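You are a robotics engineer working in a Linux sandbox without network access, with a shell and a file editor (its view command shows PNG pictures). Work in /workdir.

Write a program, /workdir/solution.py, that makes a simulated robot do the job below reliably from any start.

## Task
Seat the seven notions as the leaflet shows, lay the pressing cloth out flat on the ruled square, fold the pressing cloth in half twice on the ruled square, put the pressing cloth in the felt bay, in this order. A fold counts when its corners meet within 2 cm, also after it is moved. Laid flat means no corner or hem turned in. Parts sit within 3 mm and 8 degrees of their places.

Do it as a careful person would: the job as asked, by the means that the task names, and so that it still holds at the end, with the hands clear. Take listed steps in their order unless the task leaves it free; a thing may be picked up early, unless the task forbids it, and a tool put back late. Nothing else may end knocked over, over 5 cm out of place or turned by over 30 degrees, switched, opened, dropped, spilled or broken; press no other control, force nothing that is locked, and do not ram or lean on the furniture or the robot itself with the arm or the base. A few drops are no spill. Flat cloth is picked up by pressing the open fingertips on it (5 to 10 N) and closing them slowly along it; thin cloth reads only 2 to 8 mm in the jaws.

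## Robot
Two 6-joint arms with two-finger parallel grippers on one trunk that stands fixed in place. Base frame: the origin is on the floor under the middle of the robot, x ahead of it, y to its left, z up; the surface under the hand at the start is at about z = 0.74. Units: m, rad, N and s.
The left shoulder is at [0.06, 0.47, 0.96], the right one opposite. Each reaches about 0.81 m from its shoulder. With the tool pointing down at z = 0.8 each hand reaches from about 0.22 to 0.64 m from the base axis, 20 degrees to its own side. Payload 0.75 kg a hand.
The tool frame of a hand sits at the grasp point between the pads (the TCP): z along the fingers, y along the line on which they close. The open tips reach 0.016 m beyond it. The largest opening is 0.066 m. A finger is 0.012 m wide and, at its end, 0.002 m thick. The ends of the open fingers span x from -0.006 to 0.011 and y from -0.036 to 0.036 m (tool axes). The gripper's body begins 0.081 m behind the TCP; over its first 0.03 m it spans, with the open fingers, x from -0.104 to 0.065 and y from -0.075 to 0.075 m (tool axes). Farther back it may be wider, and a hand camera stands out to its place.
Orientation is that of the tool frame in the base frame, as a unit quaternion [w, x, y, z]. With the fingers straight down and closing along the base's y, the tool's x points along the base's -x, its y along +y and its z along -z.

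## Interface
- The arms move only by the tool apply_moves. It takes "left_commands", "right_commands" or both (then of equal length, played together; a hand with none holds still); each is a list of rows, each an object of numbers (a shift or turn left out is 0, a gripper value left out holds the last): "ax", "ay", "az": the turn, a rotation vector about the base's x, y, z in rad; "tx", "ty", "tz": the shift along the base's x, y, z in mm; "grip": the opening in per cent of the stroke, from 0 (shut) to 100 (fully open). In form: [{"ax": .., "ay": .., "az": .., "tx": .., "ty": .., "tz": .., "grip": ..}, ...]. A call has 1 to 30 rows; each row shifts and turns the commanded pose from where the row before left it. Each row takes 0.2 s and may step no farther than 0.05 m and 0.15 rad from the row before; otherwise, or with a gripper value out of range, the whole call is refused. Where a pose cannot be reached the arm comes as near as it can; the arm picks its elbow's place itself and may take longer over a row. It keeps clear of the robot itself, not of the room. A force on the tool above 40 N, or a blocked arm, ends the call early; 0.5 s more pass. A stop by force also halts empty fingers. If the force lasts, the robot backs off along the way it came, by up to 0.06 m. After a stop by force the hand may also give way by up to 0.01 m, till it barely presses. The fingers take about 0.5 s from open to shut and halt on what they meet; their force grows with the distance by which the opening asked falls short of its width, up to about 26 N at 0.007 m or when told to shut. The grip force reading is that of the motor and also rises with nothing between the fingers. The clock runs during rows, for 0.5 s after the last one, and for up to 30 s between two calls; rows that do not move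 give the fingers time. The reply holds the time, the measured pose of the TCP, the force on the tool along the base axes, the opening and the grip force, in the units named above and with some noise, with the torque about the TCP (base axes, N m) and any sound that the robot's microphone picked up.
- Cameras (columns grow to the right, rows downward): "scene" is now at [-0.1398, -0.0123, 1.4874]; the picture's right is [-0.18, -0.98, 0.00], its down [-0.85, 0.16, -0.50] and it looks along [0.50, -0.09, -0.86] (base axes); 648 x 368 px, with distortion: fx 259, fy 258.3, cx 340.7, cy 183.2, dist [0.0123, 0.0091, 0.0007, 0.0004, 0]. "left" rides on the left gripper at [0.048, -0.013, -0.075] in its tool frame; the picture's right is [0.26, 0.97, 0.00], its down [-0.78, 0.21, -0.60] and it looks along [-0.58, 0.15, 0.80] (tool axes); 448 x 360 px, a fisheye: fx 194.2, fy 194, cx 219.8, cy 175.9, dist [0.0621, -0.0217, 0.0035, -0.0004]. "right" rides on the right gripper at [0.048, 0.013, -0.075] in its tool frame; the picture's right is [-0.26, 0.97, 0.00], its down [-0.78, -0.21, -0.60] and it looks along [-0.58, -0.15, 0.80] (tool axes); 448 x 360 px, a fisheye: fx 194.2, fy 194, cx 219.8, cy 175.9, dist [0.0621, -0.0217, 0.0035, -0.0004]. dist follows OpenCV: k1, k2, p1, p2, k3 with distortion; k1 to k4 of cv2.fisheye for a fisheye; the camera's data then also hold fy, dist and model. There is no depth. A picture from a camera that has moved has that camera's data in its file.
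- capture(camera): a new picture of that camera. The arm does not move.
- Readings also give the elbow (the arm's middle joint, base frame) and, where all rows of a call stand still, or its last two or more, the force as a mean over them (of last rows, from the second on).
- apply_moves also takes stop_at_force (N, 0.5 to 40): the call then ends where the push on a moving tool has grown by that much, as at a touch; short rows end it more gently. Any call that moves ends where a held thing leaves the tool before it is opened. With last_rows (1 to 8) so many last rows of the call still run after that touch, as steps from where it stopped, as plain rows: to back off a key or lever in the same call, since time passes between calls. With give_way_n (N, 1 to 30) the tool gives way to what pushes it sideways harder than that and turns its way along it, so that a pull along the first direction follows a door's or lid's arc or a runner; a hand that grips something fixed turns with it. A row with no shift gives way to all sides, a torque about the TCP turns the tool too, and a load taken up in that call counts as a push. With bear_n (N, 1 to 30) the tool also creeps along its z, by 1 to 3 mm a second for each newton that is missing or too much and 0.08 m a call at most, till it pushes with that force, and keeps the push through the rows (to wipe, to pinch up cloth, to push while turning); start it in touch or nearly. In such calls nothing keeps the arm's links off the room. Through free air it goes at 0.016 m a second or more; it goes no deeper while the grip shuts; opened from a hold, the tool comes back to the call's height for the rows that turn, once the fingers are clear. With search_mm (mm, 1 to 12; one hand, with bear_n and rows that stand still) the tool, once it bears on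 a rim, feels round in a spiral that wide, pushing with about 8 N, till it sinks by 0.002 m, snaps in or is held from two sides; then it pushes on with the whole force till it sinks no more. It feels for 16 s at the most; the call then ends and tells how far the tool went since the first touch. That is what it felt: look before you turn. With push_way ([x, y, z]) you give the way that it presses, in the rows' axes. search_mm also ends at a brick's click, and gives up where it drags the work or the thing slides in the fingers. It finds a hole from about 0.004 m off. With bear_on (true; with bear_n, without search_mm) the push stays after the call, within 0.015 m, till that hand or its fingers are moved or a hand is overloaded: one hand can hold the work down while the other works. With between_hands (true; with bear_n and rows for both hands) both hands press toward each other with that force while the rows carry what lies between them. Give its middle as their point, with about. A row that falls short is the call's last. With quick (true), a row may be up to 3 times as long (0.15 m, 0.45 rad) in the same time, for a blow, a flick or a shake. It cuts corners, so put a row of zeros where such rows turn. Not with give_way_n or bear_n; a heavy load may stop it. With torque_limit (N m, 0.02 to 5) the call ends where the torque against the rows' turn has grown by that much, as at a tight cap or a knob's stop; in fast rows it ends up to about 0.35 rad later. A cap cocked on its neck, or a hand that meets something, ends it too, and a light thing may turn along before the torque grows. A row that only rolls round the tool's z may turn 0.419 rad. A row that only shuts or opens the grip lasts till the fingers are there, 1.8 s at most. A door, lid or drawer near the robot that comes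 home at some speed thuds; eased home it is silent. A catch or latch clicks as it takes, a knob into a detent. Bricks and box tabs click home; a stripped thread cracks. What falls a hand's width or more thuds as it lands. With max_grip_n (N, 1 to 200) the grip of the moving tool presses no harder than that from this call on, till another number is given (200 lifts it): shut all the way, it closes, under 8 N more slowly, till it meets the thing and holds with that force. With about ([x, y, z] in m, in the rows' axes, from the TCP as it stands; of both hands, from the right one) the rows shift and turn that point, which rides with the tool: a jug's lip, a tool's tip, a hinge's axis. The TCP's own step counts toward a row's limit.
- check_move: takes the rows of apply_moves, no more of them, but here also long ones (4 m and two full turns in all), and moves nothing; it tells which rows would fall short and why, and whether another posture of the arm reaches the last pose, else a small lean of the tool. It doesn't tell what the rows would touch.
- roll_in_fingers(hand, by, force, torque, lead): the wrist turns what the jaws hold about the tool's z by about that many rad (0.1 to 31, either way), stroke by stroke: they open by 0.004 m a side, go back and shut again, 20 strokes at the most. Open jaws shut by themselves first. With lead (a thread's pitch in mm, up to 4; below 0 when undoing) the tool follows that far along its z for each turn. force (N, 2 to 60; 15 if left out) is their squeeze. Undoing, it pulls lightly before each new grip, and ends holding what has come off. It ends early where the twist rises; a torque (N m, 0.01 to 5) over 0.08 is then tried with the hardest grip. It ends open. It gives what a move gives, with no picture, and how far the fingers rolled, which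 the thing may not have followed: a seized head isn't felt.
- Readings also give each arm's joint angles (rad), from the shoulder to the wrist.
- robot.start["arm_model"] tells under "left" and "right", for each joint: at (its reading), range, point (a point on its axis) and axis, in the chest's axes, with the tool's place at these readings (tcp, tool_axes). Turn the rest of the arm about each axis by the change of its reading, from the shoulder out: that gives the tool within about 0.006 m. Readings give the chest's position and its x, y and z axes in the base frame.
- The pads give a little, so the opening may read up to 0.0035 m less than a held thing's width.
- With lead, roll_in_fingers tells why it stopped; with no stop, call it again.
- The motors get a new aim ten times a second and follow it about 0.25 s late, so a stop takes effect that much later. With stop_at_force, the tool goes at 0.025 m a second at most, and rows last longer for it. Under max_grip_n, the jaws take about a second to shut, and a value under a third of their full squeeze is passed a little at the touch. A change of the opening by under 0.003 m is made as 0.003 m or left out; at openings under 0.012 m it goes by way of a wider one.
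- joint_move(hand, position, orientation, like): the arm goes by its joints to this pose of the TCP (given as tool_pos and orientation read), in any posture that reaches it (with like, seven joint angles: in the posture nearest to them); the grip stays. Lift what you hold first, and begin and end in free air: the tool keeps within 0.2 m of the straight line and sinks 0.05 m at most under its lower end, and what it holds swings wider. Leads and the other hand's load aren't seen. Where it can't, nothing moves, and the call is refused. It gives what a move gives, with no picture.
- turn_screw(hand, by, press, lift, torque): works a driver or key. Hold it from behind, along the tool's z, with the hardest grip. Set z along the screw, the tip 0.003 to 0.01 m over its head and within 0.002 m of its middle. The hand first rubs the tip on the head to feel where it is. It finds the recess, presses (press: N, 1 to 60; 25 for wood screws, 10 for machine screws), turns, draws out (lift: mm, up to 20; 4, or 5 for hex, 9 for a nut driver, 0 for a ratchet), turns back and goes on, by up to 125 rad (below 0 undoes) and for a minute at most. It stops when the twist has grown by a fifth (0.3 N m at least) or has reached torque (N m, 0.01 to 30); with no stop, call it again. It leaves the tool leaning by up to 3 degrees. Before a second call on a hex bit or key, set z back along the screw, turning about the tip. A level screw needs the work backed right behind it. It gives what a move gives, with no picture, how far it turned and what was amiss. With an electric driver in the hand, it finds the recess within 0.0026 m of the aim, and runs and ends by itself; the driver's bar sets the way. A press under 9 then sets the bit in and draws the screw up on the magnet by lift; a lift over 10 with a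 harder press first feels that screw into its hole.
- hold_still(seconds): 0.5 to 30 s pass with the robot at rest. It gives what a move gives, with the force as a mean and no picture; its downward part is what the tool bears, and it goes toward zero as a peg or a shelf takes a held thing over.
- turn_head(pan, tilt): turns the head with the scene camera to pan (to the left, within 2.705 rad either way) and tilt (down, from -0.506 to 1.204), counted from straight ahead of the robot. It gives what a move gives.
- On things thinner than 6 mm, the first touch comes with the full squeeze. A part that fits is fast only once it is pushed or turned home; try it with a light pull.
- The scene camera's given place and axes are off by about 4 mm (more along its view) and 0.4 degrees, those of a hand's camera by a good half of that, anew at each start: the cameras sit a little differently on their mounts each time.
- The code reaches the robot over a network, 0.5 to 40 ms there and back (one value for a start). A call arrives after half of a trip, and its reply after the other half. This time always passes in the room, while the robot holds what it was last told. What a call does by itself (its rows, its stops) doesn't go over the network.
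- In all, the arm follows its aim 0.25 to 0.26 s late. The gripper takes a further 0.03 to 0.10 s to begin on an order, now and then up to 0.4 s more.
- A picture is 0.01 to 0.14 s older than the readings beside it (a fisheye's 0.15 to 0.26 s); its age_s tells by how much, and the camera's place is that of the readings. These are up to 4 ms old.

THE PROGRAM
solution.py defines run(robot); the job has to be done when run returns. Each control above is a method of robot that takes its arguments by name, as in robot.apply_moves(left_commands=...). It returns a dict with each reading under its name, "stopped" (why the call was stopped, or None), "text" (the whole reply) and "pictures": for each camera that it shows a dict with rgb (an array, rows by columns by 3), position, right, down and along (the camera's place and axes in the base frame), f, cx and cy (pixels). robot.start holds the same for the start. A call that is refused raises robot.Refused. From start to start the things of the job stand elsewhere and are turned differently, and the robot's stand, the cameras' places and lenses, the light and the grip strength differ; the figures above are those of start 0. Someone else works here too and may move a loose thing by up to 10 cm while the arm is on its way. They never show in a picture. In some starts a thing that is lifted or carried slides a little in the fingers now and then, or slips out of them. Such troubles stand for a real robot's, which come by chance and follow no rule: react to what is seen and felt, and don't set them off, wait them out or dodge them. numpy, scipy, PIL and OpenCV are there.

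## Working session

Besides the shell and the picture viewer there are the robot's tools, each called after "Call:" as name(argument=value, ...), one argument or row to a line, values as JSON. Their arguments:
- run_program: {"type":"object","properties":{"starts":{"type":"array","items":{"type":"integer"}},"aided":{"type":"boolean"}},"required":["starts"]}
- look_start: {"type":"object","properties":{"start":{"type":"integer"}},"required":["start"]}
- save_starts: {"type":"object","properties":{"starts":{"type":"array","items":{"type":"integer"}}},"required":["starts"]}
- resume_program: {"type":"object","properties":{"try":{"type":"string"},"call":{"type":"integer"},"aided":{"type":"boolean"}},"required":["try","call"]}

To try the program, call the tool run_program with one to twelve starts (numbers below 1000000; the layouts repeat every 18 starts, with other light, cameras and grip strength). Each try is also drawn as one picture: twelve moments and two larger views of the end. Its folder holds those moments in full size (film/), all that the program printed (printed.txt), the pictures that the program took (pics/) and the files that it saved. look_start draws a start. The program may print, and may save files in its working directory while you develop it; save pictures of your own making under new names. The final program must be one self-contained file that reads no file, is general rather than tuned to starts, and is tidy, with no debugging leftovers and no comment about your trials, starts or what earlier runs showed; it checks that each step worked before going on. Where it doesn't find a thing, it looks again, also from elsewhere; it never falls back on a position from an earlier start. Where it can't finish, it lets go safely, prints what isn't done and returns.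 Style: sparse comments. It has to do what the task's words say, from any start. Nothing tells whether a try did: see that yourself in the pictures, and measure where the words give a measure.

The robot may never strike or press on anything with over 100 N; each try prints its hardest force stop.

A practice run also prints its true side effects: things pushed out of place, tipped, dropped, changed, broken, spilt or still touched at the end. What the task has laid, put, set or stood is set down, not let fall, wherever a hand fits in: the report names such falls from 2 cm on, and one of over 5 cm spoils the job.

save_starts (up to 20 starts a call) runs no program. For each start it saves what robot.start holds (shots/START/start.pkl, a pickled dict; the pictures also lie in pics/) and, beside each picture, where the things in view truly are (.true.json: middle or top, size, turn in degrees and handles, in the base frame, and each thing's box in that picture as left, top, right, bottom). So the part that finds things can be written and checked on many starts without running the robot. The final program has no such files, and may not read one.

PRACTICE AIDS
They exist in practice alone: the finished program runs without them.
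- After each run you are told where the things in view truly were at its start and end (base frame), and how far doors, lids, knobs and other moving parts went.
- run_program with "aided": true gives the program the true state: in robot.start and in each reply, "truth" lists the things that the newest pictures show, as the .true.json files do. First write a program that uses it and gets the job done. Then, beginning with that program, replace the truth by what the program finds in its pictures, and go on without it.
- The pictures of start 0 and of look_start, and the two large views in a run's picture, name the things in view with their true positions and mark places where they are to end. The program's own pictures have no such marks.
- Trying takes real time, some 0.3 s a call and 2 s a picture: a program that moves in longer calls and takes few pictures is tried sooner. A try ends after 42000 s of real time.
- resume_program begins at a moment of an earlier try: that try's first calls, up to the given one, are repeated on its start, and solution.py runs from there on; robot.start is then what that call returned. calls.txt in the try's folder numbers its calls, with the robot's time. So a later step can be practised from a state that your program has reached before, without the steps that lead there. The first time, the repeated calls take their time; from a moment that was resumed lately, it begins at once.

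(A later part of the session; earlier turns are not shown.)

```bash
cd /workdir && cat src/g_cloth.py
```

```text
INSET = 0.022
CHANCE = np.random.default_rng(0)


def surroundings(rig):
    leaflet = rig.mat * Pose([MAT[0] / 2, 0, 0], turn([0, 0.35, 0]))
    return [PLATFORM, Solid(leaflet, [0, -0.24, 0], [0.05, 0.26, 0.29])] + rig.fixtures


def touching(p, yaw, lean):
    """The pose in which both fingertips touch the level of p, on either side of it."""
    R = tool_axes(yaw, lean * heading(yaw)[:2])
    return Pose(p - R @ [0.001, 0, TIP] + UP * 0.005 * abs(np.sin(lean)), R)


def pinch_pose(arm, p, ridge, width, solids, stray=0.45):
    """The easiest pose that pinches up a ridge through p, with its cost; None if there is none."""
    ridge = arm.outward(p) + wrap(ridge - arm.outward(p), np.pi)
    options = sorted(((lean ** 2 + 3 * off ** 2 + 0.1 * (ridge + off - arm.outward(p)) ** 2, ridge + off, lean)
                      for off in np.linspace(-stray, stray, 7) for lean in np.radians(np.arange(-19, 39, 3.8))))
    for cost, yaw, lean in options:
        pose = touching(p, yaw, lean)
        if arm.reaches(pose) and clearance(pose, width, solids) > 0.005:
            pose.cost = cost
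            return pose
    return None


def corner_pose(arm, corner, way, solids):
    """Two of the cloth's corners fold along their diagonal; the others buckle there and are pinched square to the hem."""
    if corner.folds_diagonally:
        return pinch_pose(arm, at_height(corner.p + INSET * corner.inward, TABLE), bearing(corner.inward), 0.05, solids)
    hem, ridge = (turn(UP * sense * way * arm.side * np.pi / 4) @ corner.inward for sense in (1, -1))
    return pinch_pose(arm, at_height(corner.p + 0.03 * hem + 0.015 * ridge, TABLE), bearing(ridge), 0.05, solids, 0.15)


def way_to_lay(a, b):
    """1 if cloth held by these corners, a on the left, lies as it is when drawn away from the robot; else -1."""
    return 1 if np.cross(b.p - a.p, a.inward + b.inward)[2] < 0 else -1


def holds_cloth(arm):
    return 0.0007 < arm.width < 0.012


def press(rig, poses, widths, load=6.5):
    above = {arm: pose.shifted(UP * 0.008) for arm, pose in poses.items()}
    rig.move({arm: [pose.shifted(UP * 0.03), pose] for arm, pose in above.items()}, 0.02, widths)
    rig.settle(above, 0.0015, 4)
    return rig.play({arm: [pose.shifted(UP * z) for z in (0.005, 0.002, 0, 0, 0)] for arm, pose in poses.items()},
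                    loads=np.array([0, 0, 0, 0.5, 1]) * load)


def gather(rig, poses, width, load):
    """Shuts the fingers along the cloth under pressure, which a stopped call takes off."""
    press(rig, poses, dict.fromkeys(poses, width), load)
    rig.pause()
    for _ in range(6):
        if rig.grip(dict.fromkeys(poses, 0.0), int(max(arm.width for arm in poses) / 0.006) + 1):
            return
        rig.play({arm: [arm.pose.shifted(UP * (pose.p[2] - arm.pose.p[2]))] * 2 for arm, pose in poses.items()}, loads=load)


def pinch(rig, poses, width):
    """A narrow, light pinch takes the top layer alone, a wide one takes all that lies under the fingers."""
    gather(rig, poses, width, 130 * width)
    rig.move({arm: arm.pose.shifted(UP * 0.02) for arm in poses}, 0.008)
    return all(holds_cloth(arm) for arm in poses)


def survey(rig):
    rig.park(*rig.arms)
    rig.pause()
    return ClothMap(rig.scene(), rig.mat, free=rig.free)


def close_map(rig, arm, height=0.001):
    """The cloth as the hand's camera shows it, or the scene camera where glare blinds that."""
    cloth = ClothMap(look_on_mat(rig, arm), rig.mat, 0.001, height, rig.free)
    return ClothMap(rig.scene(), rig.mat, 0.001, height, rig.free) if cloth.dazzled else cloth


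def hover(rig, poses, width=OPENING):
    """Takes the hands to where their cameras have these poses' fingertips in clear view."""
    routes = {}
    for arm, pose in poses.items():
        spot = pose.shifted(UP * 0.075)
        routes[arm] = [arm.pose.shifted(UP * np.clip(0.86 - arm.pose.p[2], 0, 0.2)), spot.shifted(UP * 0.05), spot]
    rig.move(routes, 0.035, dict.fromkeys(poses, width))


def corner_near(rig, arm, p, within=0.03):
    corners = close_map(rig, arm).corners(p, within)
    return corners[0] if corners else None


def fingertip(arm, p, yaw=None):
    """The pose in which the shut fingers end at p."""
    lean = arm.lean_to_reach(p + UP * TIP) - np.clip((0.26 - p[0]) / 0.04, 0, 1) * np.array([0.25, 0])
    R = tool_axes(arm.outward(p) if yaw is None else yaw, lean)
    return Pose(p - R @ [0.001, 0, TIP] + UP * 0.005 * np.sin(length(lean)), R)


def can_touch(arm, p):
    return length(arm.lean_to_reach(p + UP * TIP)) < 0.6 and p[0] > 0.21


def put_finger(rig, arm, p, load=6.0):
    pose = fingertip(arm, p)
    rig.go(arm, [arm.pose.shifted(UP * np.clip(0.84 - arm.pose.p[2], 0, 0.2)), pose.shifted(UP * 0.08),
                 pose.shifted(UP * 0.03)], width=0.0, within=0.003)
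    return rig.play({arm: [pose.shifted(UP * z) for z in (0.022, 0.012, 0.005, 0.001, 0, 0)]},
                    loads=np.array([0, 0, 0, 0, 0.5, 1]) * load)


def stroke(rig, arm, route, load=6.0, step=0.012):
    points = np.concatenate([np.linspace(a, b, int(length(b - a) / step) + 2)[1:] for a, b in zip(route, route[1:])])
    poses = [fingertip(arm, p) for p in itertools.takewhile(lambda p: can_touch(arm, p), points)]
    return bool(poses) and rig.play({arm: poses}, loads=load)


def lift(rig, *arms, by=0.05):
    rig.move({arm: arm.pose.shifted(UP * by) for arm in arms}, 0.02)


def release_cloth(rig, arms, away=np.zeros(3)):
    """Lets go and lifts the hands, shutting them to feel whether cloth has clung to a finger."""
    for width in (0.034, 0.05, OPENING):
        rig.let_go(arms, width)
        rig.move({arm: [arm.pose.shifted(away + UP * 0.025), arm.pose.shifted(2 * away + UP * 0.06)] for arm in arms}, 0.015)
        rig.grip(dict.fromkeys(arms, 0.0))
        arms = [arm for arm in arms if holds_cloth(arm)]
        if not arms:
            return
        rig.move({arm: arm.pose.shifted(-2 * away - UP * 0.055) for arm in arms}, 0.015)


def put_down(rig):
    """Lowers whatever cloth the hands hold and lets go of it."""
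    arms = [arm for arm in rig.arms if arm.width < 0.014]
    low = {arm: arm.pose.shifted(UP * (TABLE + 0.025 - tip_of(arm)[2])) for arm in arms if holds_cloth(arm)}
    low = {arm: pose for arm, pose in low.items() if pose.p[2] < arm.pose.p[2] and pose(hand_points(0))[:, 2].min() > TABLE + 0.015}
    if low:
        rig.move(low, 0.015)
    if arms:
        release_cloth(rig, arms)


def slide(rig, route):
    """Draws the cloth along under a fingertip, with the arm that gets farthest and pulls rather than pushes."""
    def ease(arm):
        points = np.linspace(route[0], route[-1], 12)
        reached = len(list(itertools.takewhile(lambda p: can_touch(arm, p), points)))
        return reached - length(arm.lean_to_reach(route[-1] + UP * TIP))

    arm = max(rig.arms, key=ease)
    if can_touch(arm, route[0]):
        rig.make_way(arm)
        if put_finger(rig, arm, route[0]):
            stroke(rig, arm, route)
        lift(rig, arm)


def shift_cloth(rig, local, shift):
    """Slides the cloth, known by points on it in the mat's frame, by its leading side."""
    across = np.abs((local - local.mean(0)) @ [shift[1], -shift[0]]) / length(shift)
    depth = local @ unit(shift)
    lane = across < max(0.03, across.min() + 0.01)
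    start = local[lane & (depth > depth[lane].max() - 0.025)].mean(0) - 0.008 * unit(shift)
    end = np.clip(start + shift, [-0.17, 2 * rig.cloth_y - 0.17], [0.16, 0.2])
    gate = [[0.09, 0.15]] if start[1] > 0.22 else []
    slide(rig, [rig.mat([x, y, 0]) for x, y in [start] + gate + [end]])


def shift_corner(rig, corner, shift):
    """Slides a corner by the point nearest to it that a fingertip reaches."""
    spots = [at_height(corner.p + depth * corner.inward, TABLE) for depth in np.arange(0.04, 0.14, 0.01)]
    start = next((p for p in spots if any(can_touch(arm, p) for arm in rig.arms)), spots[-1])
    slide(rig, [start, start + shift])


def shake_out(rig, spots):
    """Pinches the cloth up at the first of these spots that a hand gets to and lays it trailing on the ruled square."""
    for spot, arm in itertools.product(spots, rig.arms[::-1]):
        pose = pinch_pose(arm, spot, 0.0, 0.04, surroundings(rig), 1.5)
        if pose is not None:
            hover(rig, {arm: pose})
            look_on_mat(rig, arm)
            if pinch(rig, {arm: pose}, 0.04):
                route = [cloth_place(rig)([0, arm.side * y, z]) for y, z in ((-0.1, 0.36), (-0.04, 0.25), (0.13, 0.02))]
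                rig.move({arm: [arm.over(p) for p in [spot + UP * 0.36] + route]}, 0.018)
            release_cloth(rig, [arm])
            return
    raise Failed("the cloth lies where the fingers do not get to it")


def take_top_layer(rig, corner):
    """The pose in which the right hand has pinched up this corner of the cloth in the bay; None if it got no hold."""
    arm = rig.right
    poses = (pinch_pose(arm, at_height(corner.p + depth * corner.inward, TABLE + BOARD + 0.001), bearing(corner.inward), 0.04,
                        surroundings(rig), 0.8) for depth in np.arange(INSET, 0.15, 0.008))
    pose = next((pose for pose in poses if pose is not None), None)
    if pose is None:
        raise Failed("the cloth lies where the fingers do not get to it")
    hover(rig, {arm: pose})
    return pose if any(pinch(rig, {arm: pose}, width) for width in (0.035, 0.04, 0.045)) else None


def draw_from_bay(rig, corner):
    """Draws the cloth by its top layer over the wall onto the ruled square, which unrolls a fold that lies on the right."""
    arm, pose = rig.right, take_top_layer(rig, corner)
    if pose is not None:
        start, end = pose.p, rig.mat([min(0.48 - rig.mat.p[0], 0.05), rig.cloth_y + 0.14, TIP + 0.008])
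        yaw = yaw_and_lean(pose.R)[0]
        rig.move({arm: [arm.over(start + t * (end - start) + UP * z, yaw) for t, z in ((0.04, 0.06), (0.8, 0.06), (1, 0))]}, 0.012)
    release_cloth(rig, [arm])


def corner_in_bay(rig, checks):
    return Corner(rig.tray(rig.tray.local(checks).max(0)), -rig.tray.R.T[[1, 0]], rig.top_checks)


def seek_checks(rig, view):
    """The cloth's checks in this view or else in those of the hands from above."""
    checks = find_checks(view, rig.mat)
    for arm, y in ((rig.left, 0.4), (rig.left, 0.15), (rig.right, -0.15)):
        if checks is None:
            rig.make_way(arm)
            rig.go(arm, arm.over(rig.mat([0, y, 0.28]), 0.0), width=OPENING, within=0.02)
            checks = find_checks(rig.look(arm), rig.mat)
    return checks


def bring_onto_mat(rig, middle, within):
    for leeway in (1, 1, 1, 1, 1.3, 1.6, 2, 2.5):
        cloth = survey(rig)
        checks = seek_checks(rig, cloth.view)
        if checks is not None and rig.tray.local(checks.mean(0))[1] < 0.125:
            draw_from_bay(rig, corner_in_bay(rig, checks))
        elif checks is not None:
            local = rig.mat.local(checks)[:, :2]
            shift = np.add(middle, [0, rig.cloth_y]) - (local.min(0) + local.max(0)) / 2
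            if length(shift) < within * leeway:
                return cloth
            shift_cloth(rig, local, shift * (1 + 0.015 / length(shift)))
    raise Failed("the cloth could not be brought onto the ruled square")


def held_at(rig, x, z, inward, slack):
    """Both hands with a hem, x ahead of the middle of the ruled square and z above it.

    inward is the angle from the x axis at which the diagonals run into the cloth from the held corners.
    """
    poses = {}
    for arm in rig.arms:
        p = rig.mat([x, rig.cloth_y + arm.side * (CLOTH / 2 - arm.inset - slack), z])
        lean = arm.lean_to_reach(p + UP * 0.01, REACH + 0.005)
        lean = lean if length(lean) > 0.25 else 0.25 * heading(arm.outward(p))[:2]
        yaw = arm.outward(p) + np.clip(wrap(arm.twist - arm.side * inward - arm.outward(p)), -1.6, 1.6)
        R = tool_axes(yaw, lean)
        poses[arm] = Pose(p - R @ [0, 0, TIP - 0.004], R)
    return poses


def carry_hem(rig, stations, step=0.018):
    stations = [held_at(rig, *station) for station in stations]
    return rig.move({arm: [station[arm] for station in stations] for arm in rig.arms}, step)


def choose_pair(rig, cloth):
    """Two points of the outline for the left and right hand, and the shift that brings both within reach.

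    Neighbouring corners come first, above all with one that stays tucked in. Cloth that has been handled is doubled on
    the side by which it hung, so that side comes last, and chance keeps a useless choice from being made for ever.
    """
    solids, options = surroundings(rig), []
    room = max(0.0, rig.mat.local(cloth.plan.points[cloth.mask])[:, 0].min(initial=0) + 0.21)
    shifts = [shift for shift in lattice(*[np.arange(-3, 4) * 0.03] * 2, [0]) if shift[0] >= -room]
    for pair in itertools.permutations(cloth.corners()[:6], 2):
        a, b = pair
        span = length(a.p - b.p)
        if not 0.06 < span < CLOTH + 0.02 or a.p[1] < b.p[1] - 0.04:
            continue
        doubt = a.misfit + b.misfit + (0 if a.next_to(b) else 0.7 + 3 * abs(span - 0.27)) + 0.6 * (way_to_lay(a, b) < 0)
        doubt += 2.5 * max(0.0, 0.3 - (a.p[1] - b.p[1]) / span)
        if rig.tucked_corner is not None:
            doubt += 3 * CHANCE.random() * (max(corner.inward @ rig.tucked_corner for corner in pair) < 0.7)
        if rig.folded_side is not None:
            side = unit((a.p + b.p) / 2 - cloth.plan.points[cloth.mask].mean(0))
            doubt += 4 * abs(span - 0.28) + max(0.0, side @ rig.folded_side) ** 4 + 0.6 * CHANCE.random()
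        for shift in sorted(shifts, key=lambda shift: length(shift) + abs(shift @ unit(a.p - b.p))):
            moved = [Corner(corner.p + shift, corner.hems, corner.blue, corner.misfit) for corner in pair]
            if length(shift) and any((np.abs(rig.mat.local(c.p)[:2]) > MAT / 2 - 0.02).any() for c in moved):
                continue
            poses = [corner_pose(arm, corner, way_to_lay(a, b), solids) for arm, corner in zip(rig.arms, moved)]
            if None not in poses:
                options.append((doubt + poses[0].cost + poses[1].cost + 6 * length(shift), a, b, shift))
                break
    return min(options, key=lambda option: option[0])[1:] if options else None


def take_corner(rig, arm, corner, way, solids, covering=False):
    """Pinches up a corner; one that is covering other cloth does not show in the outline and is taken where it is given."""
    for width in [0.05] * 4 if rig.folded_side is None else (0.031, 0.036, 0.042, 0.05):
        pose = corner_pose(arm, corner, way, solids) or arm.over(at_height(corner.p, TABLE + TIP))
        hover(rig, {arm: pose})
        seen = corner_near(rig, arm, corner.p, 0.09)
        if seen is None:
            return False
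        if covering:
            seen = corner
        moved, corner = length(seen.p - corner.p), seen
        pose = corner_pose(arm, corner, way, solids)
        if moved > 0.035:
            continue
        if pose is None:
            return False
        if pinch(rig, {arm: pose}, width if corner.folds_diagonally else min(width, 0.044)):
            arm.twist = yaw_and_lean(pose.R)[0] - bearing(corner.inward)
            arm.inset = 0.025 if corner.folds_diagonally else 0.041
            return True
    return False


def crowded(rig, a, b, way):
    """Whether the hand on one of these corners would be in the way of the other."""
    left, right = (corner_pose(arm, corner, way, surroundings(rig)) for arm, corner in zip(rig.arms, (a, b)))
    if left is None or right is None or length(a.p - b.p) < (0.21 if a.p[1] - b.p[1] < 0.06 else 0.245):
        return True
    return min(apart(left.shifted(UP * z), right, OPENING) for z in np.linspace(-0.1, 0.1, 5)) < 0.015


def take_two_corners(rig, a, b, way):
    """Takes the corners one after the other and lifts the first to its hand's side, early if the other needs the room."""
    def lift_aside():
        if length(a.p - b.p) < 0.235 or a.p[1] - b.p[1] < 0.19:
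            rig.move({first: [first.over(p + UP * 0.06, yaw_and_lean(first.pose.R)[0]) for p in (own.p, aside)]}, 0.015)

    orders = []
    for (first, own), (second, other) in itertools.permutations(zip(rig.arms, (a, b))):
        orders.append((other.p + 0.235 * unit(unit(own.p - other.p) + [0, 1.2 * first.side, 0]), first, own, second, other))
    aside, first, own, second, other = min(orders, key=lambda order: length(order[0] - rig.mat.p))
    early = crowded(rig, a, b, way)
    if not take_corner(rig, first, own, way, surroundings(rig)):
        return False
    if early:
        lift_aside()
    if not take_corner(rig, second, other, way, surroundings(rig) + hand_solids(first.pose)):
        return False
    if not early:
        lift_aside()
    return all(map(holds_cloth, rig.arms))


def cloth_place(rig):
    """Where the spread cloth is to lie: on the ruled square, with its corners in reach."""
    return rig.mat * flat_pose(max(0.412 - rig.mat.p[0], -0.008), rig.cloth_y, 0, 0)


def draw_along(rig, paths):
    """Presses shut fingertips on the cloth and takes it along these paths."""
    starts = {arm: path[0] for arm, path in paths.items()}
    if any(length(arm.pose.p - start.p) > 0.06 for arm, start in starts.items()):
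        hover(rig, starts, 0.0)
    done = press(rig, starts, dict.fromkeys(starts, 0.0)) and rig.play(paths, loads=6.0)
    lift(rig, *paths)
    return done


def lay_out(rig, way):
    """Lets the cloth hang from both hands and lays it down trailing, away from the robot if way is 1."""
    inward = np.pi / 2 + way * np.pi / 4
    start = max(0.21 - rig.mat.p[0], -0.24) if way > 0 else -0.16
    end = way * rig.mat.local(cloth_place(rig).p)[0] + 0.132
    x = np.clip(rig.mat.local((rig.left.pose.p + rig.right.pose.p) / 2)[0], -0.1, 0.05)
    if not carry_hem(rig, [(x, 0.12, inward, 0.005)]):
        return False
    slack = (CLOTH - rig.left.inset - rig.right.inset - length(tip_of(rig.left) - tip_of(rig.right))) / 2
    if slack > 0.017:
        carry_hem(rig, [(x, 0.12, inward, min(2 * slack, 0.06))])
    else:
        slack = 0.0
    if not carry_hem(rig, [(x, 0.315, inward, slack), (way * start, 0.31, inward, slack)]):
        return False
    rig.pause(1.0)
    path = [(0, 0.285), (0.13, 0.27), (0.25, 0.255), (0.43, 0.22), (0.55, 0.195), (0.71, 0.144), (0.87, 0.082), (0.96, 0.033), (1, 0.01)]
    carry_hem(rig, [(way * (start + t * (end - start)), z, inward, slack) for t, z in path], 0.014)
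    return not slack and all(tip_of(arm)[2] < TABLE + 0.04 for arm in rig.arms)


def spread_pinches(rig, way):
    """Lets go of the laid cloth and draws the two pinched corners apart."""
    ahead, left = way * rig.mat.R[:, 0], rig.mat.R[:, 1]
    spots = {arm: at_height(tip_of(arm), TABLE) - 0.012 * ahead for arm in rig.arms}
    release_cloth(rig, rig.arms, 0.01 * ahead)
    paths = {arm: [fingertip(arm, spot + t * 0.016 * arm.side * left) for t in np.linspace(0, 1, 7)] for arm, spot in spots.items()}
    rig.move({arm: path[0].shifted(UP * 0.045) for arm, path in paths.items()})
    draw_along(rig, paths)


def close_look(rig, arm, corner):
    """The corner as the hand's camera shows it from above."""
    hover(rig, {arm: fingertip(arm, corner.p + 0.01 * corner.inward)})
    return close_map(rig, arm).square_corner(corner) or corner


def sweep_out(rig, arm, corner, pin):
    """Brushes a corner that is turned over outward, while the other hand holds the cloth down."""
    other = rig.right if arm is rig.left else rig.left
    put_finger(rig, other, pin)
    start, end = (corner.p + depth * corner.inward + UP * 0.0035 for depth in (2 * corner.short + 0.025, 0.012))
    pose = fingertip(arm, start)
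    rig.go(arm, [pose.shifted(UP * 0.06), pose.shifted(UP * 0.02), pose], 0.02, width=0.013, within=0.001)
    stroke(rig, arm, [start, end], 0, 0.005)
    rig.play({arm: [fingertip(arm, at_height(end, TABLE))] * 4}, loads=np.array([2, 5, 6, 6]))
    lift(rig, arm, other)
    rig.park(other)


def pluck_out(rig, arm, corner):
    """Pinches a corner that is tucked under into a ridge and lets it trail inward, then draws it back out."""
    pose = pinch_pose(arm, at_height(corner.tip + 0.018 * corner.inward, TABLE), bearing(corner.inward), 0.05, surroundings(rig))
    if pose is None:
        return False
    hover(rig, {arm: pose})
    pinch(rig, {arm: pose}, 0.05)
    rig.move({arm: pose.shifted(0.025 * corner.inward + UP * 0.006)}, 0.006)
    release_cloth(rig, [arm])
    start = at_height(close_look(rig, arm, corner).tip + 0.016 * corner.inward, TABLE)
    draw_along(rig, {arm: [fingertip(arm, p) for p in np.linspace(start, at_height(corner.p + 0.01 * corner.inward, TABLE), 8)]})
    return True


def sides_of(corners):
    """The lengths of the near, right, far and left side."""
    return np.array([length(a.p - b.p) for a, b in zip(corners, corners[1:] + corners[:1])])


def middle_of(corners):
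    return at_height(np.mean([corner.p for corner in corners], 0), TABLE)


def lengthwise(corners):
    return unit(corners[2].p + corners[3].p - corners[0].p - corners[1].p)


def square_up(rig, cloth, place, spots, within, angle):
    """Slides flat cloth to its place under two fingertips at these spots of it; False if it lies there already."""
    corners = cloth.sheet()
    now = Pose(middle_of(corners), turn(UP * bearing(lengthwise(corners))))
    twist = now.twist_to(place)
    if length(twist[:2]) < within and abs(twist[5]) < angle:
        return False
    draw_along(rig, {arm: [fingertip(arm, now.nudged(1.1 * t * twist)(np.r_[spot, 0] * (1 + min(0.035, 0.17 * t))))
                           for t in np.linspace(0, 1, 20)] for arm, spot in zip(rig.arms, spots)})
    return True


def smooth(rig):
    """The spread cloth once no corner is turned in; None if brushing does not get it flat."""
    swept, slides = [0] * 4, 0
    while True:
        cloth = survey(rig)
        corners = cloth.sheet()
        if corners is None or cloth.area < 0.86 * CLOTH ** 2:
            return None
        within = 0.025 if cloth.enclosed > 0.93 else 0.01
        if slides < 3 and square_up(rig, cloth, cloth_place(rig), [(0, 0.115), (0, -0.115)], within, 0.12):
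            slides += 1
            continue
        for i in np.argsort([-corner.short for corner in corners]):
            arm, corner = rig.left if i in (0, 3) else rig.right, corners[i]
            if corner.short > 0.008:
                rig.make_way(arm)
                corner = close_look(rig, arm, corner)
            bare = corner.missing > (50e-6, 140e-6, 170e-6, 200e-6)[swept[i]]
            if corner.short > (0.007 if bare else 0.013) + 0.003 * bool(swept[i]):
                break
        else:
            return cloth if cloth.dent(corners) < 0.014 else None
        if swept[i] >= (1 if corner.missing > 0.0009 else 3):
            rig.tucked_corner = corner.inward
            return None
        swept[i] += 1
        if swept[i] != 2 or corner.short < 0.012 or not pluck_out(rig, arm, corner):
            sweep_out(rig, arm, corner, (corners[3 - i].p + corners[i ^ 1].p * 2 + corners[i ^ 2].p * 3) / 6)


def lay_taken(rig, taken, way):
    done = taken and lay_out(rig, way)
    rig.folded_side, rig.tucked_corner = way * rig.mat.R[:, 0], None
    if done:
        spread_pinches(rig, way)
    else:
        put_down(rig)
    return done


def hang_and_lay(rig):
    if rig.folded_side is None:
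        cloth = bring_onto_mat(rig, [np.interp(rig.mat.p[0], [0.45, 0.5], [-0.025, -0.045]), -0.02], 0.028)
    else:
        cloth = bring_onto_mat(rig, [0, 0], 0.035)
    if cloth.area > 0.72 * CLOTH ** 2:
        rig.folded_side = None
    for _ in range(3):
        pair = choose_pair(rig, cloth)
        if pair is None:
            shake_out(rig, [at_height(p, TABLE) for p in [c.p + INSET * c.inward for c in cloth.corners()] + list(cloth.rim[::40])])
            return False
        a, b, shift = pair
        way = way_to_lay(a, b)
        if not length(shift):
            break
        for arm, corner in zip(rig.arms, (a, b)):
            if corner_pose(arm, corner, way, surroundings(rig)) is None:
                shift_corner(rig, corner, shift * 1.3)
        cloth = survey(rig)
    return lay_taken(rig, take_two_corners(rig, a, b, way), way)
```

```bash
cd /workdir && cp -r src bak_src_233 && python3 - <<'E'
import re
s=open('src/a_geometry.py').read()
i=s.index("    def ray(self, uv):"); j=s.index("return unit(q) @ self.pose.R.T\n",i)+len("return unit(q) @ self.pose.R.T\n")
open('ray_method.txt','w').write(s[i:j])
print(repr(s[j:j+80]))
s=s[:i]+s[j+1:]
open('src/a_geometry.py','w').write(s)
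from sub import sub
sub('J','TIME_LIMIT = 6600','TIME_LIMIT = 4200')
E
sed -n 146,162p src/a_geometry.py; python3 build.py && python3 -c "import solution" && wc -l solution.py && grep -n "print(\|open(\|truth\|DEV\|log(" solution.py
```

```text
'\n\ndef sample(image, uv):\n    flat = np.asarray(uv, np.float32).reshape(-1, 2)\n  '
            v = y * d + k[2] * (s + 2 * y * y) + 2 * k[3] * x * y
        return np.stack([u, v], -1) * self.focal + self.centre

    def project(self, points):
        return self.pixel(self.pose.local(points))


def sample(image, uv):
    flat = np.asarray(uv, np.float32).reshape(-1, 2)
    width = 1024
    padded = np.zeros((-(-len(flat) // width) * width, 2), np.float32)
    padded[:len(flat)] = flat
    values = cv2.remap(image, padded.reshape(-1, width, 2), None, cv2.INTER_LINEAR)
    return values.reshape((-1,) + image.shape[2:])[:len(flat)].reshape(np.shape(uv)[:-1] + image.shape[2:])


def blur(image, sigma):
2773 solution.py
1016:    image = np.log(view.rgb + 15)
1103:    return -np.log(r + g + b + 30) / 0.9
1107:    return np.log(np.minimum(g, b) + 10) / 0.35
2773:        print(f"Not done: {left_to_do} ({trouble}).")
```

Call:
run_program(
  starts=[1012,1013,1014,1015,1016,1017],
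  aided=false,
)

```text
start 1012: the program ran to its end; ended at 4503 s after 2401 calls; force stops 0; side effects: none; picture: runs/234_start1012/film.png
truly, at the start (base frame, m): blue cotton reel middle [0.434, 0.161, 0.764], turned 82.0 degrees; red cotton reel middle [0.382, 0.104, 0.764], turned 111.0 degrees; black cotton reel middle [0.446, 0.226, 0.764], turned 150.0 degrees; tailors thimble middle [0.295, 0.111, 0.755], turned 57.0 degrees; round tape measure middle [0.352, 0.318, 0.755], turned 94.0 degrees; little pincushion middle [0.322, 0.226, 0.763], turned 37.0 degrees; chalk pen middle [0.349, 0.177, 0.776], turned -177.0 degrees; pressing cloth middle [0.569, 0.291, 0.756], its own corners [[0.523, 0.396, 0.741], [0.51, 0.25, 0.74], [0.628, 0.237, 0.741], [0.639, 0.386, 0.741]], 30% lying open; ruled square top [0.45, -0.13, 0.74], turned -90.0 degrees; felt bay top [0.525, -0.465, 0.748], turned -90.0 degrees; pink notions tray middle [0.375, 0.215, 0.746], turned -90.0 degrees
truly, at the end (base frame, m): blue cotton reel middle [0.37, -0.373, 0.768], turned 15.0 degrees; red cotton reel middle [0.37, -0.433, 0.768], turned 10.0 degrees; black cotton reel middle [0.369, -0.493, 0.768], turned 23.0 degrees; tailors thimble middle [0.369, -0.554, 0.759], turned -62.0 degrees; round tape measure middle [0.31, -0.383, 0.759], turned -90.0 degrees; little pincushion middle [0.31, -0.468, 0.767], turned -44.0 degrees; chalk pen middle [0.311, -0.548, 0.78], turned 86.0 degrees; pressing cloth middle [0.512, -0.47, 0.753], its own corners [[0.577, -0.404, 0.751], [0.577, -0.4, 0.749], [0.584, -0.402, 0.76], [0.563, -0.414, 0.75]], 27% lying open; ruled square top [0.45, -0.13, 0.74], turned -90.0 degrees; felt bay top [0.523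, -0.464, 0.748], turned -90.0 degrees; wooden fitting tray middle [0.458, -0.464, 0.758], turned -90.0 degrees; pink notions tray middle [0.377, 0.219, 0.746], turned -90.0 degrees
Not done: folding the cloth and stowing it (no attempt left the cloth neatly folded in the bay).

start 1013: the program ran to its end; ended at 1243 s after 808 calls; force stops 0; side effects: none; picture: runs/234_start1013/film.png
truly, at the start (base frame, m): blue cotton reel middle [0.321, 0.177, 0.764], turned 115.0 degrees; red cotton reel middle [0.451, 0.204, 0.76], turned -140.0 degrees; black cotton reel middle [0.346, 0.337, 0.764], turned -41.0 degrees; tailors thimble middle [0.394, 0.249, 0.755], turned -153.0 degrees; round tape measure middle [0.272, 0.31, 0.755], turned -87.0 degrees; little pincushion middle [0.252, 0.217, 0.763], turned -31.0 degrees; chalk pen middle [0.322, 0.259, 0.776], turned -27.0 degrees; pressing cloth middle [0.52, 0.341, 0.756], its own corners [[0.473, 0.446, 0.741], [0.46, 0.3, 0.74], [0.578, 0.287, 0.741], [0.589, 0.436, 0.741]], 30% lying open; ruled square top [0.4, -0.08, 0.74], turned -90.0 degrees; felt bay top [0.475, -0.415, 0.748], turned -90.0 degrees; pink notions tray middle [0.316, 0.232, 0.746], turned -87.0 degrees; leaflet middle [0.694, -0.035, 0.873], turned -84.0 degrees; patched orange t-shirt middle [0.756, 0.321, 0.778], its own corners (two of the hem, then the upper outer ends) [[0.786, 0.298, 0.745], [0.728, 0.309, 0.745], [0.661, 0.288, 0.745], [0.806, 0.364, 0.745]], the middle of its top edge [0.721, 0.325, 0.804], 17% lying open; mending basket middle [0.745, 0.315, 0.767], turned -90.0 degrees
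truly, at the end (base frame, m): blue cotton reel middle [0.315, -0.326, 0.768], turned 66.0 degrees; red cotton reel middle [0.315, -0.387, 0.768], turned 102.0 degrees; black cotton reel middle [0.315, -0.447, 0.768], turned -178.0 degrees; tailors thimble middle [0.315, -0.507, 0.759], turned 85.0 degrees; round tape measure middle [0.255, -0.336, 0.759], turned -91.0 degrees; little pincushion middle [0.256, -0.422, 0.767], turned -82.0 degrees; chalk pen middle [0.256, -0.502, 0.78], turned -123.0 degrees; pressing cloth middle [0.474, -0.418, 0.752], its own corners [[0.547, -0.344, 0.752], [0.542, -0.346, 0.749], [0.55, -0.352, 0.753], [0.549, -0.349, 0.752]], 27% lying open; ruled square top [0.4, -0.08, 0.74], turned -90.0 degrees; felt bay top [0.468, -0.416, 0.748], turned -90.0 degrees; wooden fitting tray middle [0.403, -0.416, 0.758], turned -90.0 degrees; pink notions tray middle [0.315, 0.232, 0.746], turned -87.0 degrees

start 1014: the program ran to its end; ended at 1250 s after 780 calls; force stops 0; side effects: none; picture: runs/234_start1014/film.png
truly, at the start (base frame, m): blue cotton reel middle [0.438, 0.187, 0.76], turned -99.0 degrees; red cotton reel middle [0.347, 0.37, 0.764], turned 47.0 degrees; black cotton reel middle [0.375, 0.297, 0.764], turned -90.0 degrees; tailors thimble middle [0.299, 0.167, 0.755], turned -105.0 degrees; round tape measure middle [0.279, 0.324, 0.755], turned -69.0 degrees; little pincushion middle [0.313, 0.25, 0.763], turned -54.0 degrees; chalk pen middle [0.242, 0.157, 0.776], turned -7.0 degrees; pressing cloth middle [0.52, 0.341, 0.756], its own corners [[0.473, 0.446, 0.741], [0.46, 0.3, 0.74], [0.578, 0.287, 0.741], [0.589, 0.436, 0.741]], 30% lying open; ruled square top [0.4, -0.08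, 0.74], turned -90.0 degrees; felt bay top [0.475, -0.415, 0.748], turned -90.0 degrees; pink notions tray middle [0.325, 0.265, 0.746], turned -90.0 degrees; leaflet middle [0.717, -0.079, 0.873], turned -84.0 degrees; patched orange t-shirt middle [0.756, 0.321, 0.778], its own corners (two of the hem, then the upper outer ends) [[0.786, 0.298, 0.745], [0.728, 0.309, 0.745], [0.661, 0.288, 0.745], [0.806, 0.364, 0.745]], the middle of its top edge [0.721, 0.325, 0.804], 17% lying open; mending basket middle [0.745, 0.315, 0.767], turned -90.0 degrees
truly, at the end (base frame, m): blue cotton reel middle [0.319, -0.326, 0.768], turned -153.0 degrees; red cotton reel middle [0.318, -0.385, 0.768], turned -1.0 degrees; black cotton reel middle [0.318, -0.445, 0.768], turned 144.0 degrees; tailors thimble middle [0.319, -0.506, 0.759], turned 131.0 degrees; round tape measure middle [0.26, -0.336, 0.759], turned -89.0 degrees; little pincushion middle [0.259, -0.42, 0.767], turned -122.0 degrees; chalk pen middle [0.26, -0.5, 0.78], turned -81.0 degrees; pressing cloth middle [0.472, -0.411, 0.752], its own corners [[0.552, -0.345, 0.752], [0.55, -0.352, 0.749], [0.543, -0.348, 0.761], [0.55, -0.347, 0.754]], 26% lying open; ruled square top [0.4, -0.08, 0.74], turned -90.0 degrees; felt bay top [0.472, -0.415, 0.748], turned -90.0 degrees; wooden fitting tray middle [0.407, -0.415, 0.758], turned -90.0 degrees; pink notions tray middle [0.325, 0.265, 0.746], turned -90.0 degrees

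start 1015: the program ran to its end; ended at 4287 s after 2319 calls; force stops 4, the hardest at 42 N; side effects: none; picture: runs/234_start1015/film.png
truly, at the start (base frame, m): blue cotton reel middle [0.395, 0.175, 0.764], turned -127.0 degrees; red cotton reel middle [0.454, 0.154, 0.76], turned 123.0 degrees; black cotton reel middle [0.283, 0.157, 0.764], turned -37.0 degrees; tailors thimble middle [0.269, 0.211, 0.755], turned -139.0 degrees; round tape measure middle [0.269, 0.373, 0.755], turned -46.0 degrees; little pincushion middle [0.379, 0.358, 0.763], turned 43.0 degrees; chalk pen middle [0.339, 0.217, 0.776], turned 12.0 degrees; pressing cloth middle [0.52, 0.341, 0.756], its own corners [[0.473, 0.446, 0.741], [0.46, 0.3, 0.74], [0.578, 0.287, 0.741], [0.589, 0.436, 0.741]], 30% lying open; ruled square top [0.4, -0.08, 0.74], turned -90.0 degrees; felt bay top [0.475, -0.415, 0.748], turned -90.0 degrees; pink notions tray middle [0.325, 0.265, 0.746], turned -90.0 degrees; wooden fitting tray middle [0.41, -0.415, 0.758], turned -90.0 degrees; leaflet middle [0.746, -0.087, 0.873], turned -104.0 degrees
truly, at the end (base frame, m): blue cotton reel middle [0.316, -0.327, 0.768], turned 175.0 degrees; red cotton reel middle [0.316, -0.387, 0.768], turned 84.0 degrees; black cotton reel middle [0.317, -0.447, 0.768], turned -142.0 degrees; tailors thimble middle [0.318, -0.506, 0.759], turned 114.0 degrees; round tape measure middle [0.257, -0.337, 0.759], turned -90.0 degrees; little pincushion middle [0.258, -0.422, 0.767], turned -48.0 degrees; chalk pen middle [0.258, -0.502, 0.78], turned -79.0 degrees; pressing cloth middle [0.446, -0.088, 0.747], its own corners [[0.559, 0.037, 0.743], [0.383, -0.088, 0.741], [0.544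, -0.251, 0.751], [0.34, -0.12, 0.763]], 40% lying open; ruled square top [0.4, -0.08, 0.74], turned -90.0 degrees; felt bay top [0.47, -0.415, 0.748], turned -90.0 degrees; wooden fitting tray middle [0.405, -0.416, 0.758], turned -90.0 degrees; pink notions tray middle [0.325, 0.265, 0.746], turned -90.0 degrees; folded blue t-shirt middle [0.705, -0.47, 0.771], turned -89.0 degrees
Not done: folding the cloth and stowing it (no attempt left the cloth neatly folded in the bay).

start 1016: the program ran to its end; ended at 1204 s after 738 calls; force stops 0; side effects: none; picture: runs/234_start1016/film.png
truly, at the start (base frame, m): blue cotton reel middle [0.348, 0.258, 0.764], turned 149.0 degrees; red cotton reel middle [0.293, 0.188, 0.764], turned -59.0 degrees; black cotton reel middle [0.379, 0.058, 0.764], turned 38.0 degrees; tailors thimble middle [0.23, 0.088, 0.755], turned 109.0 degrees; round tape measure middle [0.383, 0.192, 0.755], turned -9.0 degrees; little pincushion middle [0.337, 0.126, 0.763], turned 24.0 degrees; chalk pen middle [0.23, 0.179, 0.776], turned 42.0 degrees; pressing cloth middle [0.52, 0.241, 0.756], its own corners [[0.473, 0.346, 0.741], [0.46, 0.2, 0.74], [0.578, 0.187, 0.741], [0.589, 0.336, 0.741]], 30% lying open; ruled square top [0.4, -0.18, 0.74], turned -90.0 degrees; felt bay top [0.475, -0.515, 0.748], turned -90.0 degrees; pink notions tray middle [0.312, 0.165, 0.746], turned -94.0 degrees
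truly, at the end (base frame, m): blue cotton reel middle [0.321, -0.425, 0.768], turned 69.0 degrees; red cotton reel middle [0.321, -0.485, 0.768], turned -166.0 degrees; black cotton reel middle [0.32, -0.545, 0.768], turned 8.0 degrees; tailors thimble middle [0.32, -0.605, 0.759], turned 105.0 degrees; round tape measure middle [0.261, -0.435, 0.759], turned -89.0 degrees; little pincushion middle [0.262, -0.52, 0.767], turned -56.0 degrees; chalk pen middle [0.262, -0.6, 0.78], turned -58.0 degrees; pressing cloth middle [0.462, -0.522, 0.752], its own corners [[0.531, -0.442, 0.757], [0.529, -0.452, 0.749], [0.534, -0.452, 0.754], [0.537, -0.456, 0.753]], 27% lying open; ruled square top [0.4, -0.18, 0.74], turned -90.0 degrees; felt bay top [0.474, -0.515, 0.748], turned -90.0 degrees; wooden fitting tray middle [0.409, -0.515, 0.758], turned -90.0 degrees; pink notions tray middle [0.311, 0.164, 0.746], turned -94.0 degrees

start 1017: the program ran to its end; ended at 4436 s after 2312 calls; force stops 0; side effects: none; picture: runs/234_start1017/film.png
truly, at the start (base frame, m): blue cotton reel middle [0.303, 0.128, 0.764], turned -158.0 degrees; red cotton reel middle [0.288, 0.179, 0.764], turned -172.0 degrees; black cotton reel middle [0.456, 0.111, 0.76], turned 163.0 degrees; tailors thimble middle [0.356, 0.145, 0.755], turned -172.0 degrees; round tape measure middle [0.292, 0.275, 0.755], turned 129.0 degrees; little pincushion middle [0.381, 0.22, 0.763], turned 144.0 degrees; chalk pen middle [0.242, 0.127, 0.776], turned -17.0 degrees; pressing cloth middle [0.52, 0.291, 0.756], its own corners [[0.473, 0.396, 0.741], [0.46, 0.25, 0.74], [0.578, 0.237, 0.741], [0.589, 0.386, 0.741]], 30% lying open; ruled square top [0.4,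 -0.13, 0.74], turned -90.0 degrees; felt bay top [0.475, -0.465, 0.748], turned -90.0 degrees; pink notions tray middle [0.31, 0.209, 0.746], turned -92.0 degrees
truly, at the end (base frame, m): blue cotton reel middle [0.319, -0.377, 0.768], turned 146.0 degrees; red cotton reel middle [0.319, -0.436, 0.768], turned 164.0 degrees; black cotton reel middle [0.319, -0.496, 0.768], turned 44.0 degrees; tailors thimble middle [0.319, -0.557, 0.759], turned 70.0 degrees; round tape measure middle [0.26, -0.387, 0.759], turned -89.0 degrees; little pincushion middle [0.26, -0.472, 0.767], turned 56.0 degrees; chalk pen middle [0.261, -0.552, 0.78], turned -104.0 degrees; pressing cloth middle [0.467, -0.466, 0.753], its own corners [[0.535, -0.396, 0.749], [0.531, -0.401, 0.748], [0.531, -0.392, 0.751], [0.531, -0.391, 0.763]], 28% lying open; ruled square top [0.4, -0.13, 0.74], turned -90.0 degrees; felt bay top [0.473, -0.465, 0.748], turned -90.0 degrees; wooden fitting tray middle [0.408, -0.466, 0.758], turned -90.0 degrees; pink notions tray middle [0.31, 0.209, 0.746], turned -92.0 degrees; folded blue t-shirt middle [0.705, -0.52, 0.771], turned -89.0 degrees
Not done: folding the cloth and stowing it (no attempt left the cloth neatly folded in the bay).
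```

```bash
cd /workdir && cp solution.py solution_234.py && cat cv.py && for s in 1012 1015 1017; do ls runs/234_start$s/pics/*scene*.png | wc -l; done; grep -n -i "stop" runs/234_start1015/calls.txt | cut -c1-200 | head
```

```text
from dev import *
import os
class FR:
    def __init__(s,pic): s.start=shot(201); s.pic=pic; s.rep=dict(s.start,stopped=None,text='')
    def turn_head(s,**k): return s.rep
    def hold_still(s,**k): return s.rep
    def capture(s,**k): return dict(pictures=dict(scene=s.pic))
def pics(run,cam=''): return sorted((int(os.path.basename(f).split('_')[0]),f) for f in glob.glob(f'/workdir/runs/{run}/pics/*{cam}.png'))
def rig_of(run):
    rig=Rig(FR(loadpic(pics(run,'scene')[1][1]))); calibrate_scene(rig); return rig
def scene_of(rig,f):
    v=View(loadpic(f),rig.gains['scene']); return v.placed(rig.scene_fix*v.pose)
if __name__=='__main__':
    ims=[]; px=int(sys.argv[3])
    for r in sys.argv[1].split(','):
        r,k=r.split(':'); a,b=map(int,k.split('-')); rig=rig_of(r); last=-9
        for n,f in pics(r,'scene')[2:]:
            if a<=n<=b and n>last+3:
                last=n; v=scene_of(rig,f); ch=find_checks(v,rig.mat); dy=-0.25 if ch is not None and ch[:,1].mean()<rig.mat.p[1]-0.2 else 0
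                plan=Plan(rig.mat.p[0]+np.array([-0.22,0.22]),rig.mat.p[1]+dy+np.array([-0.22,0.22]),0.44/px,TABLE+0.003)
                ims.append(label((plan.draw(v)*0.9)[:px,:px][::-1,::-1],f'{r[-2:]} {n}'))
    show('a',montage(ims,int(sys.argv[2]),1.0))
101
85
92
```

View /workdir/runs/234_start1017/film.png

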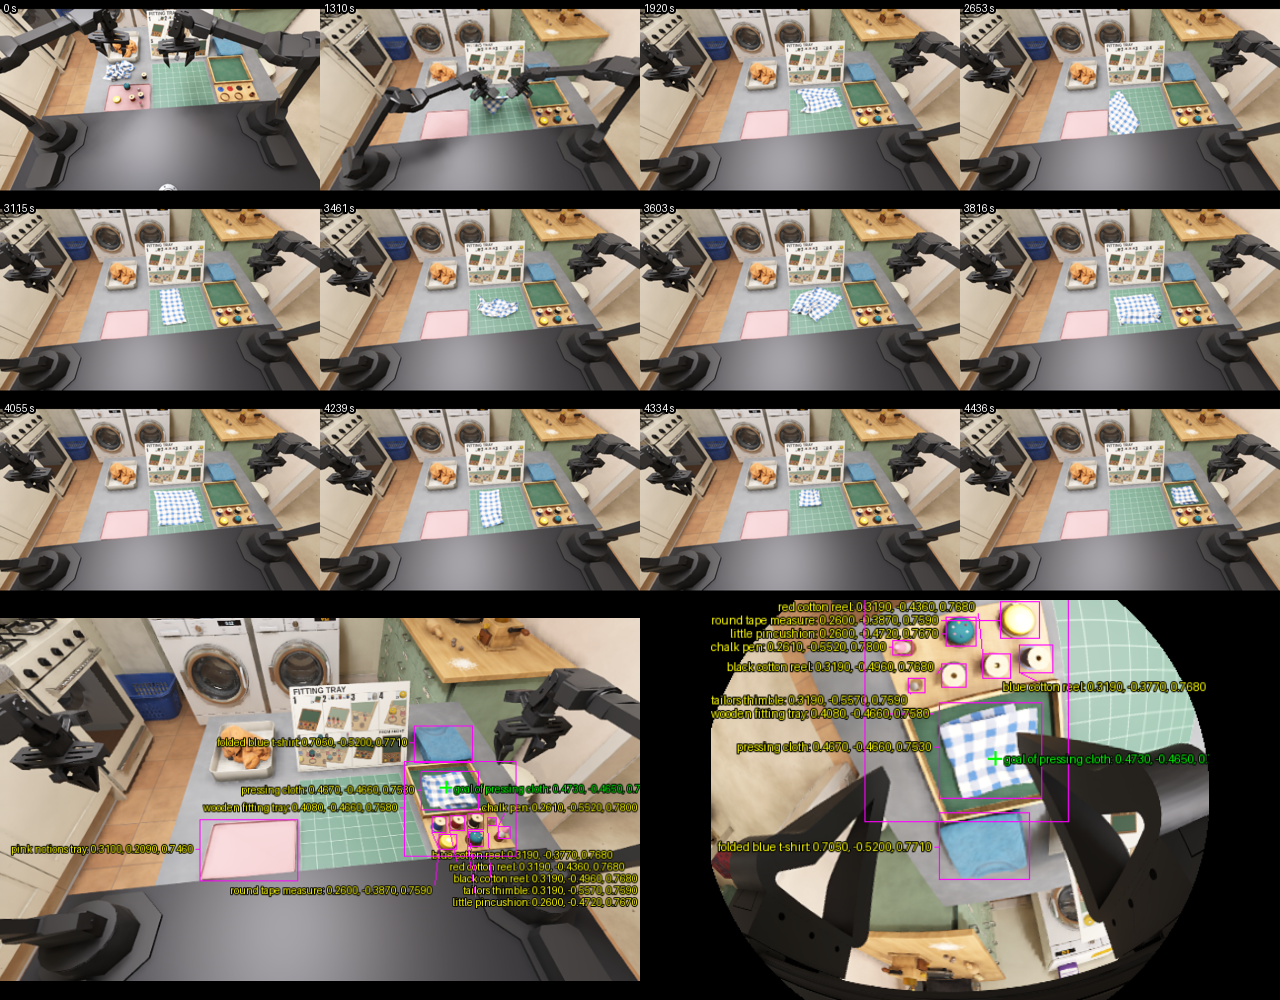

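```bash
cd /workdir && (time python3 cv.py 234_start1015:0-9999 12 150) 2>&1 | tail -4; cp view/a.png view/s1015.png; python3 cv.py 234_start1012:0-9999 12 150; cp view/a.png view/s1012.png; python3 cv.py 234_start1017:0-9999 12 150; cp view/a.png view/s1017.png
```

```text
real	0m4.242s
user	0m3.374s
sys	0m0.389s
```

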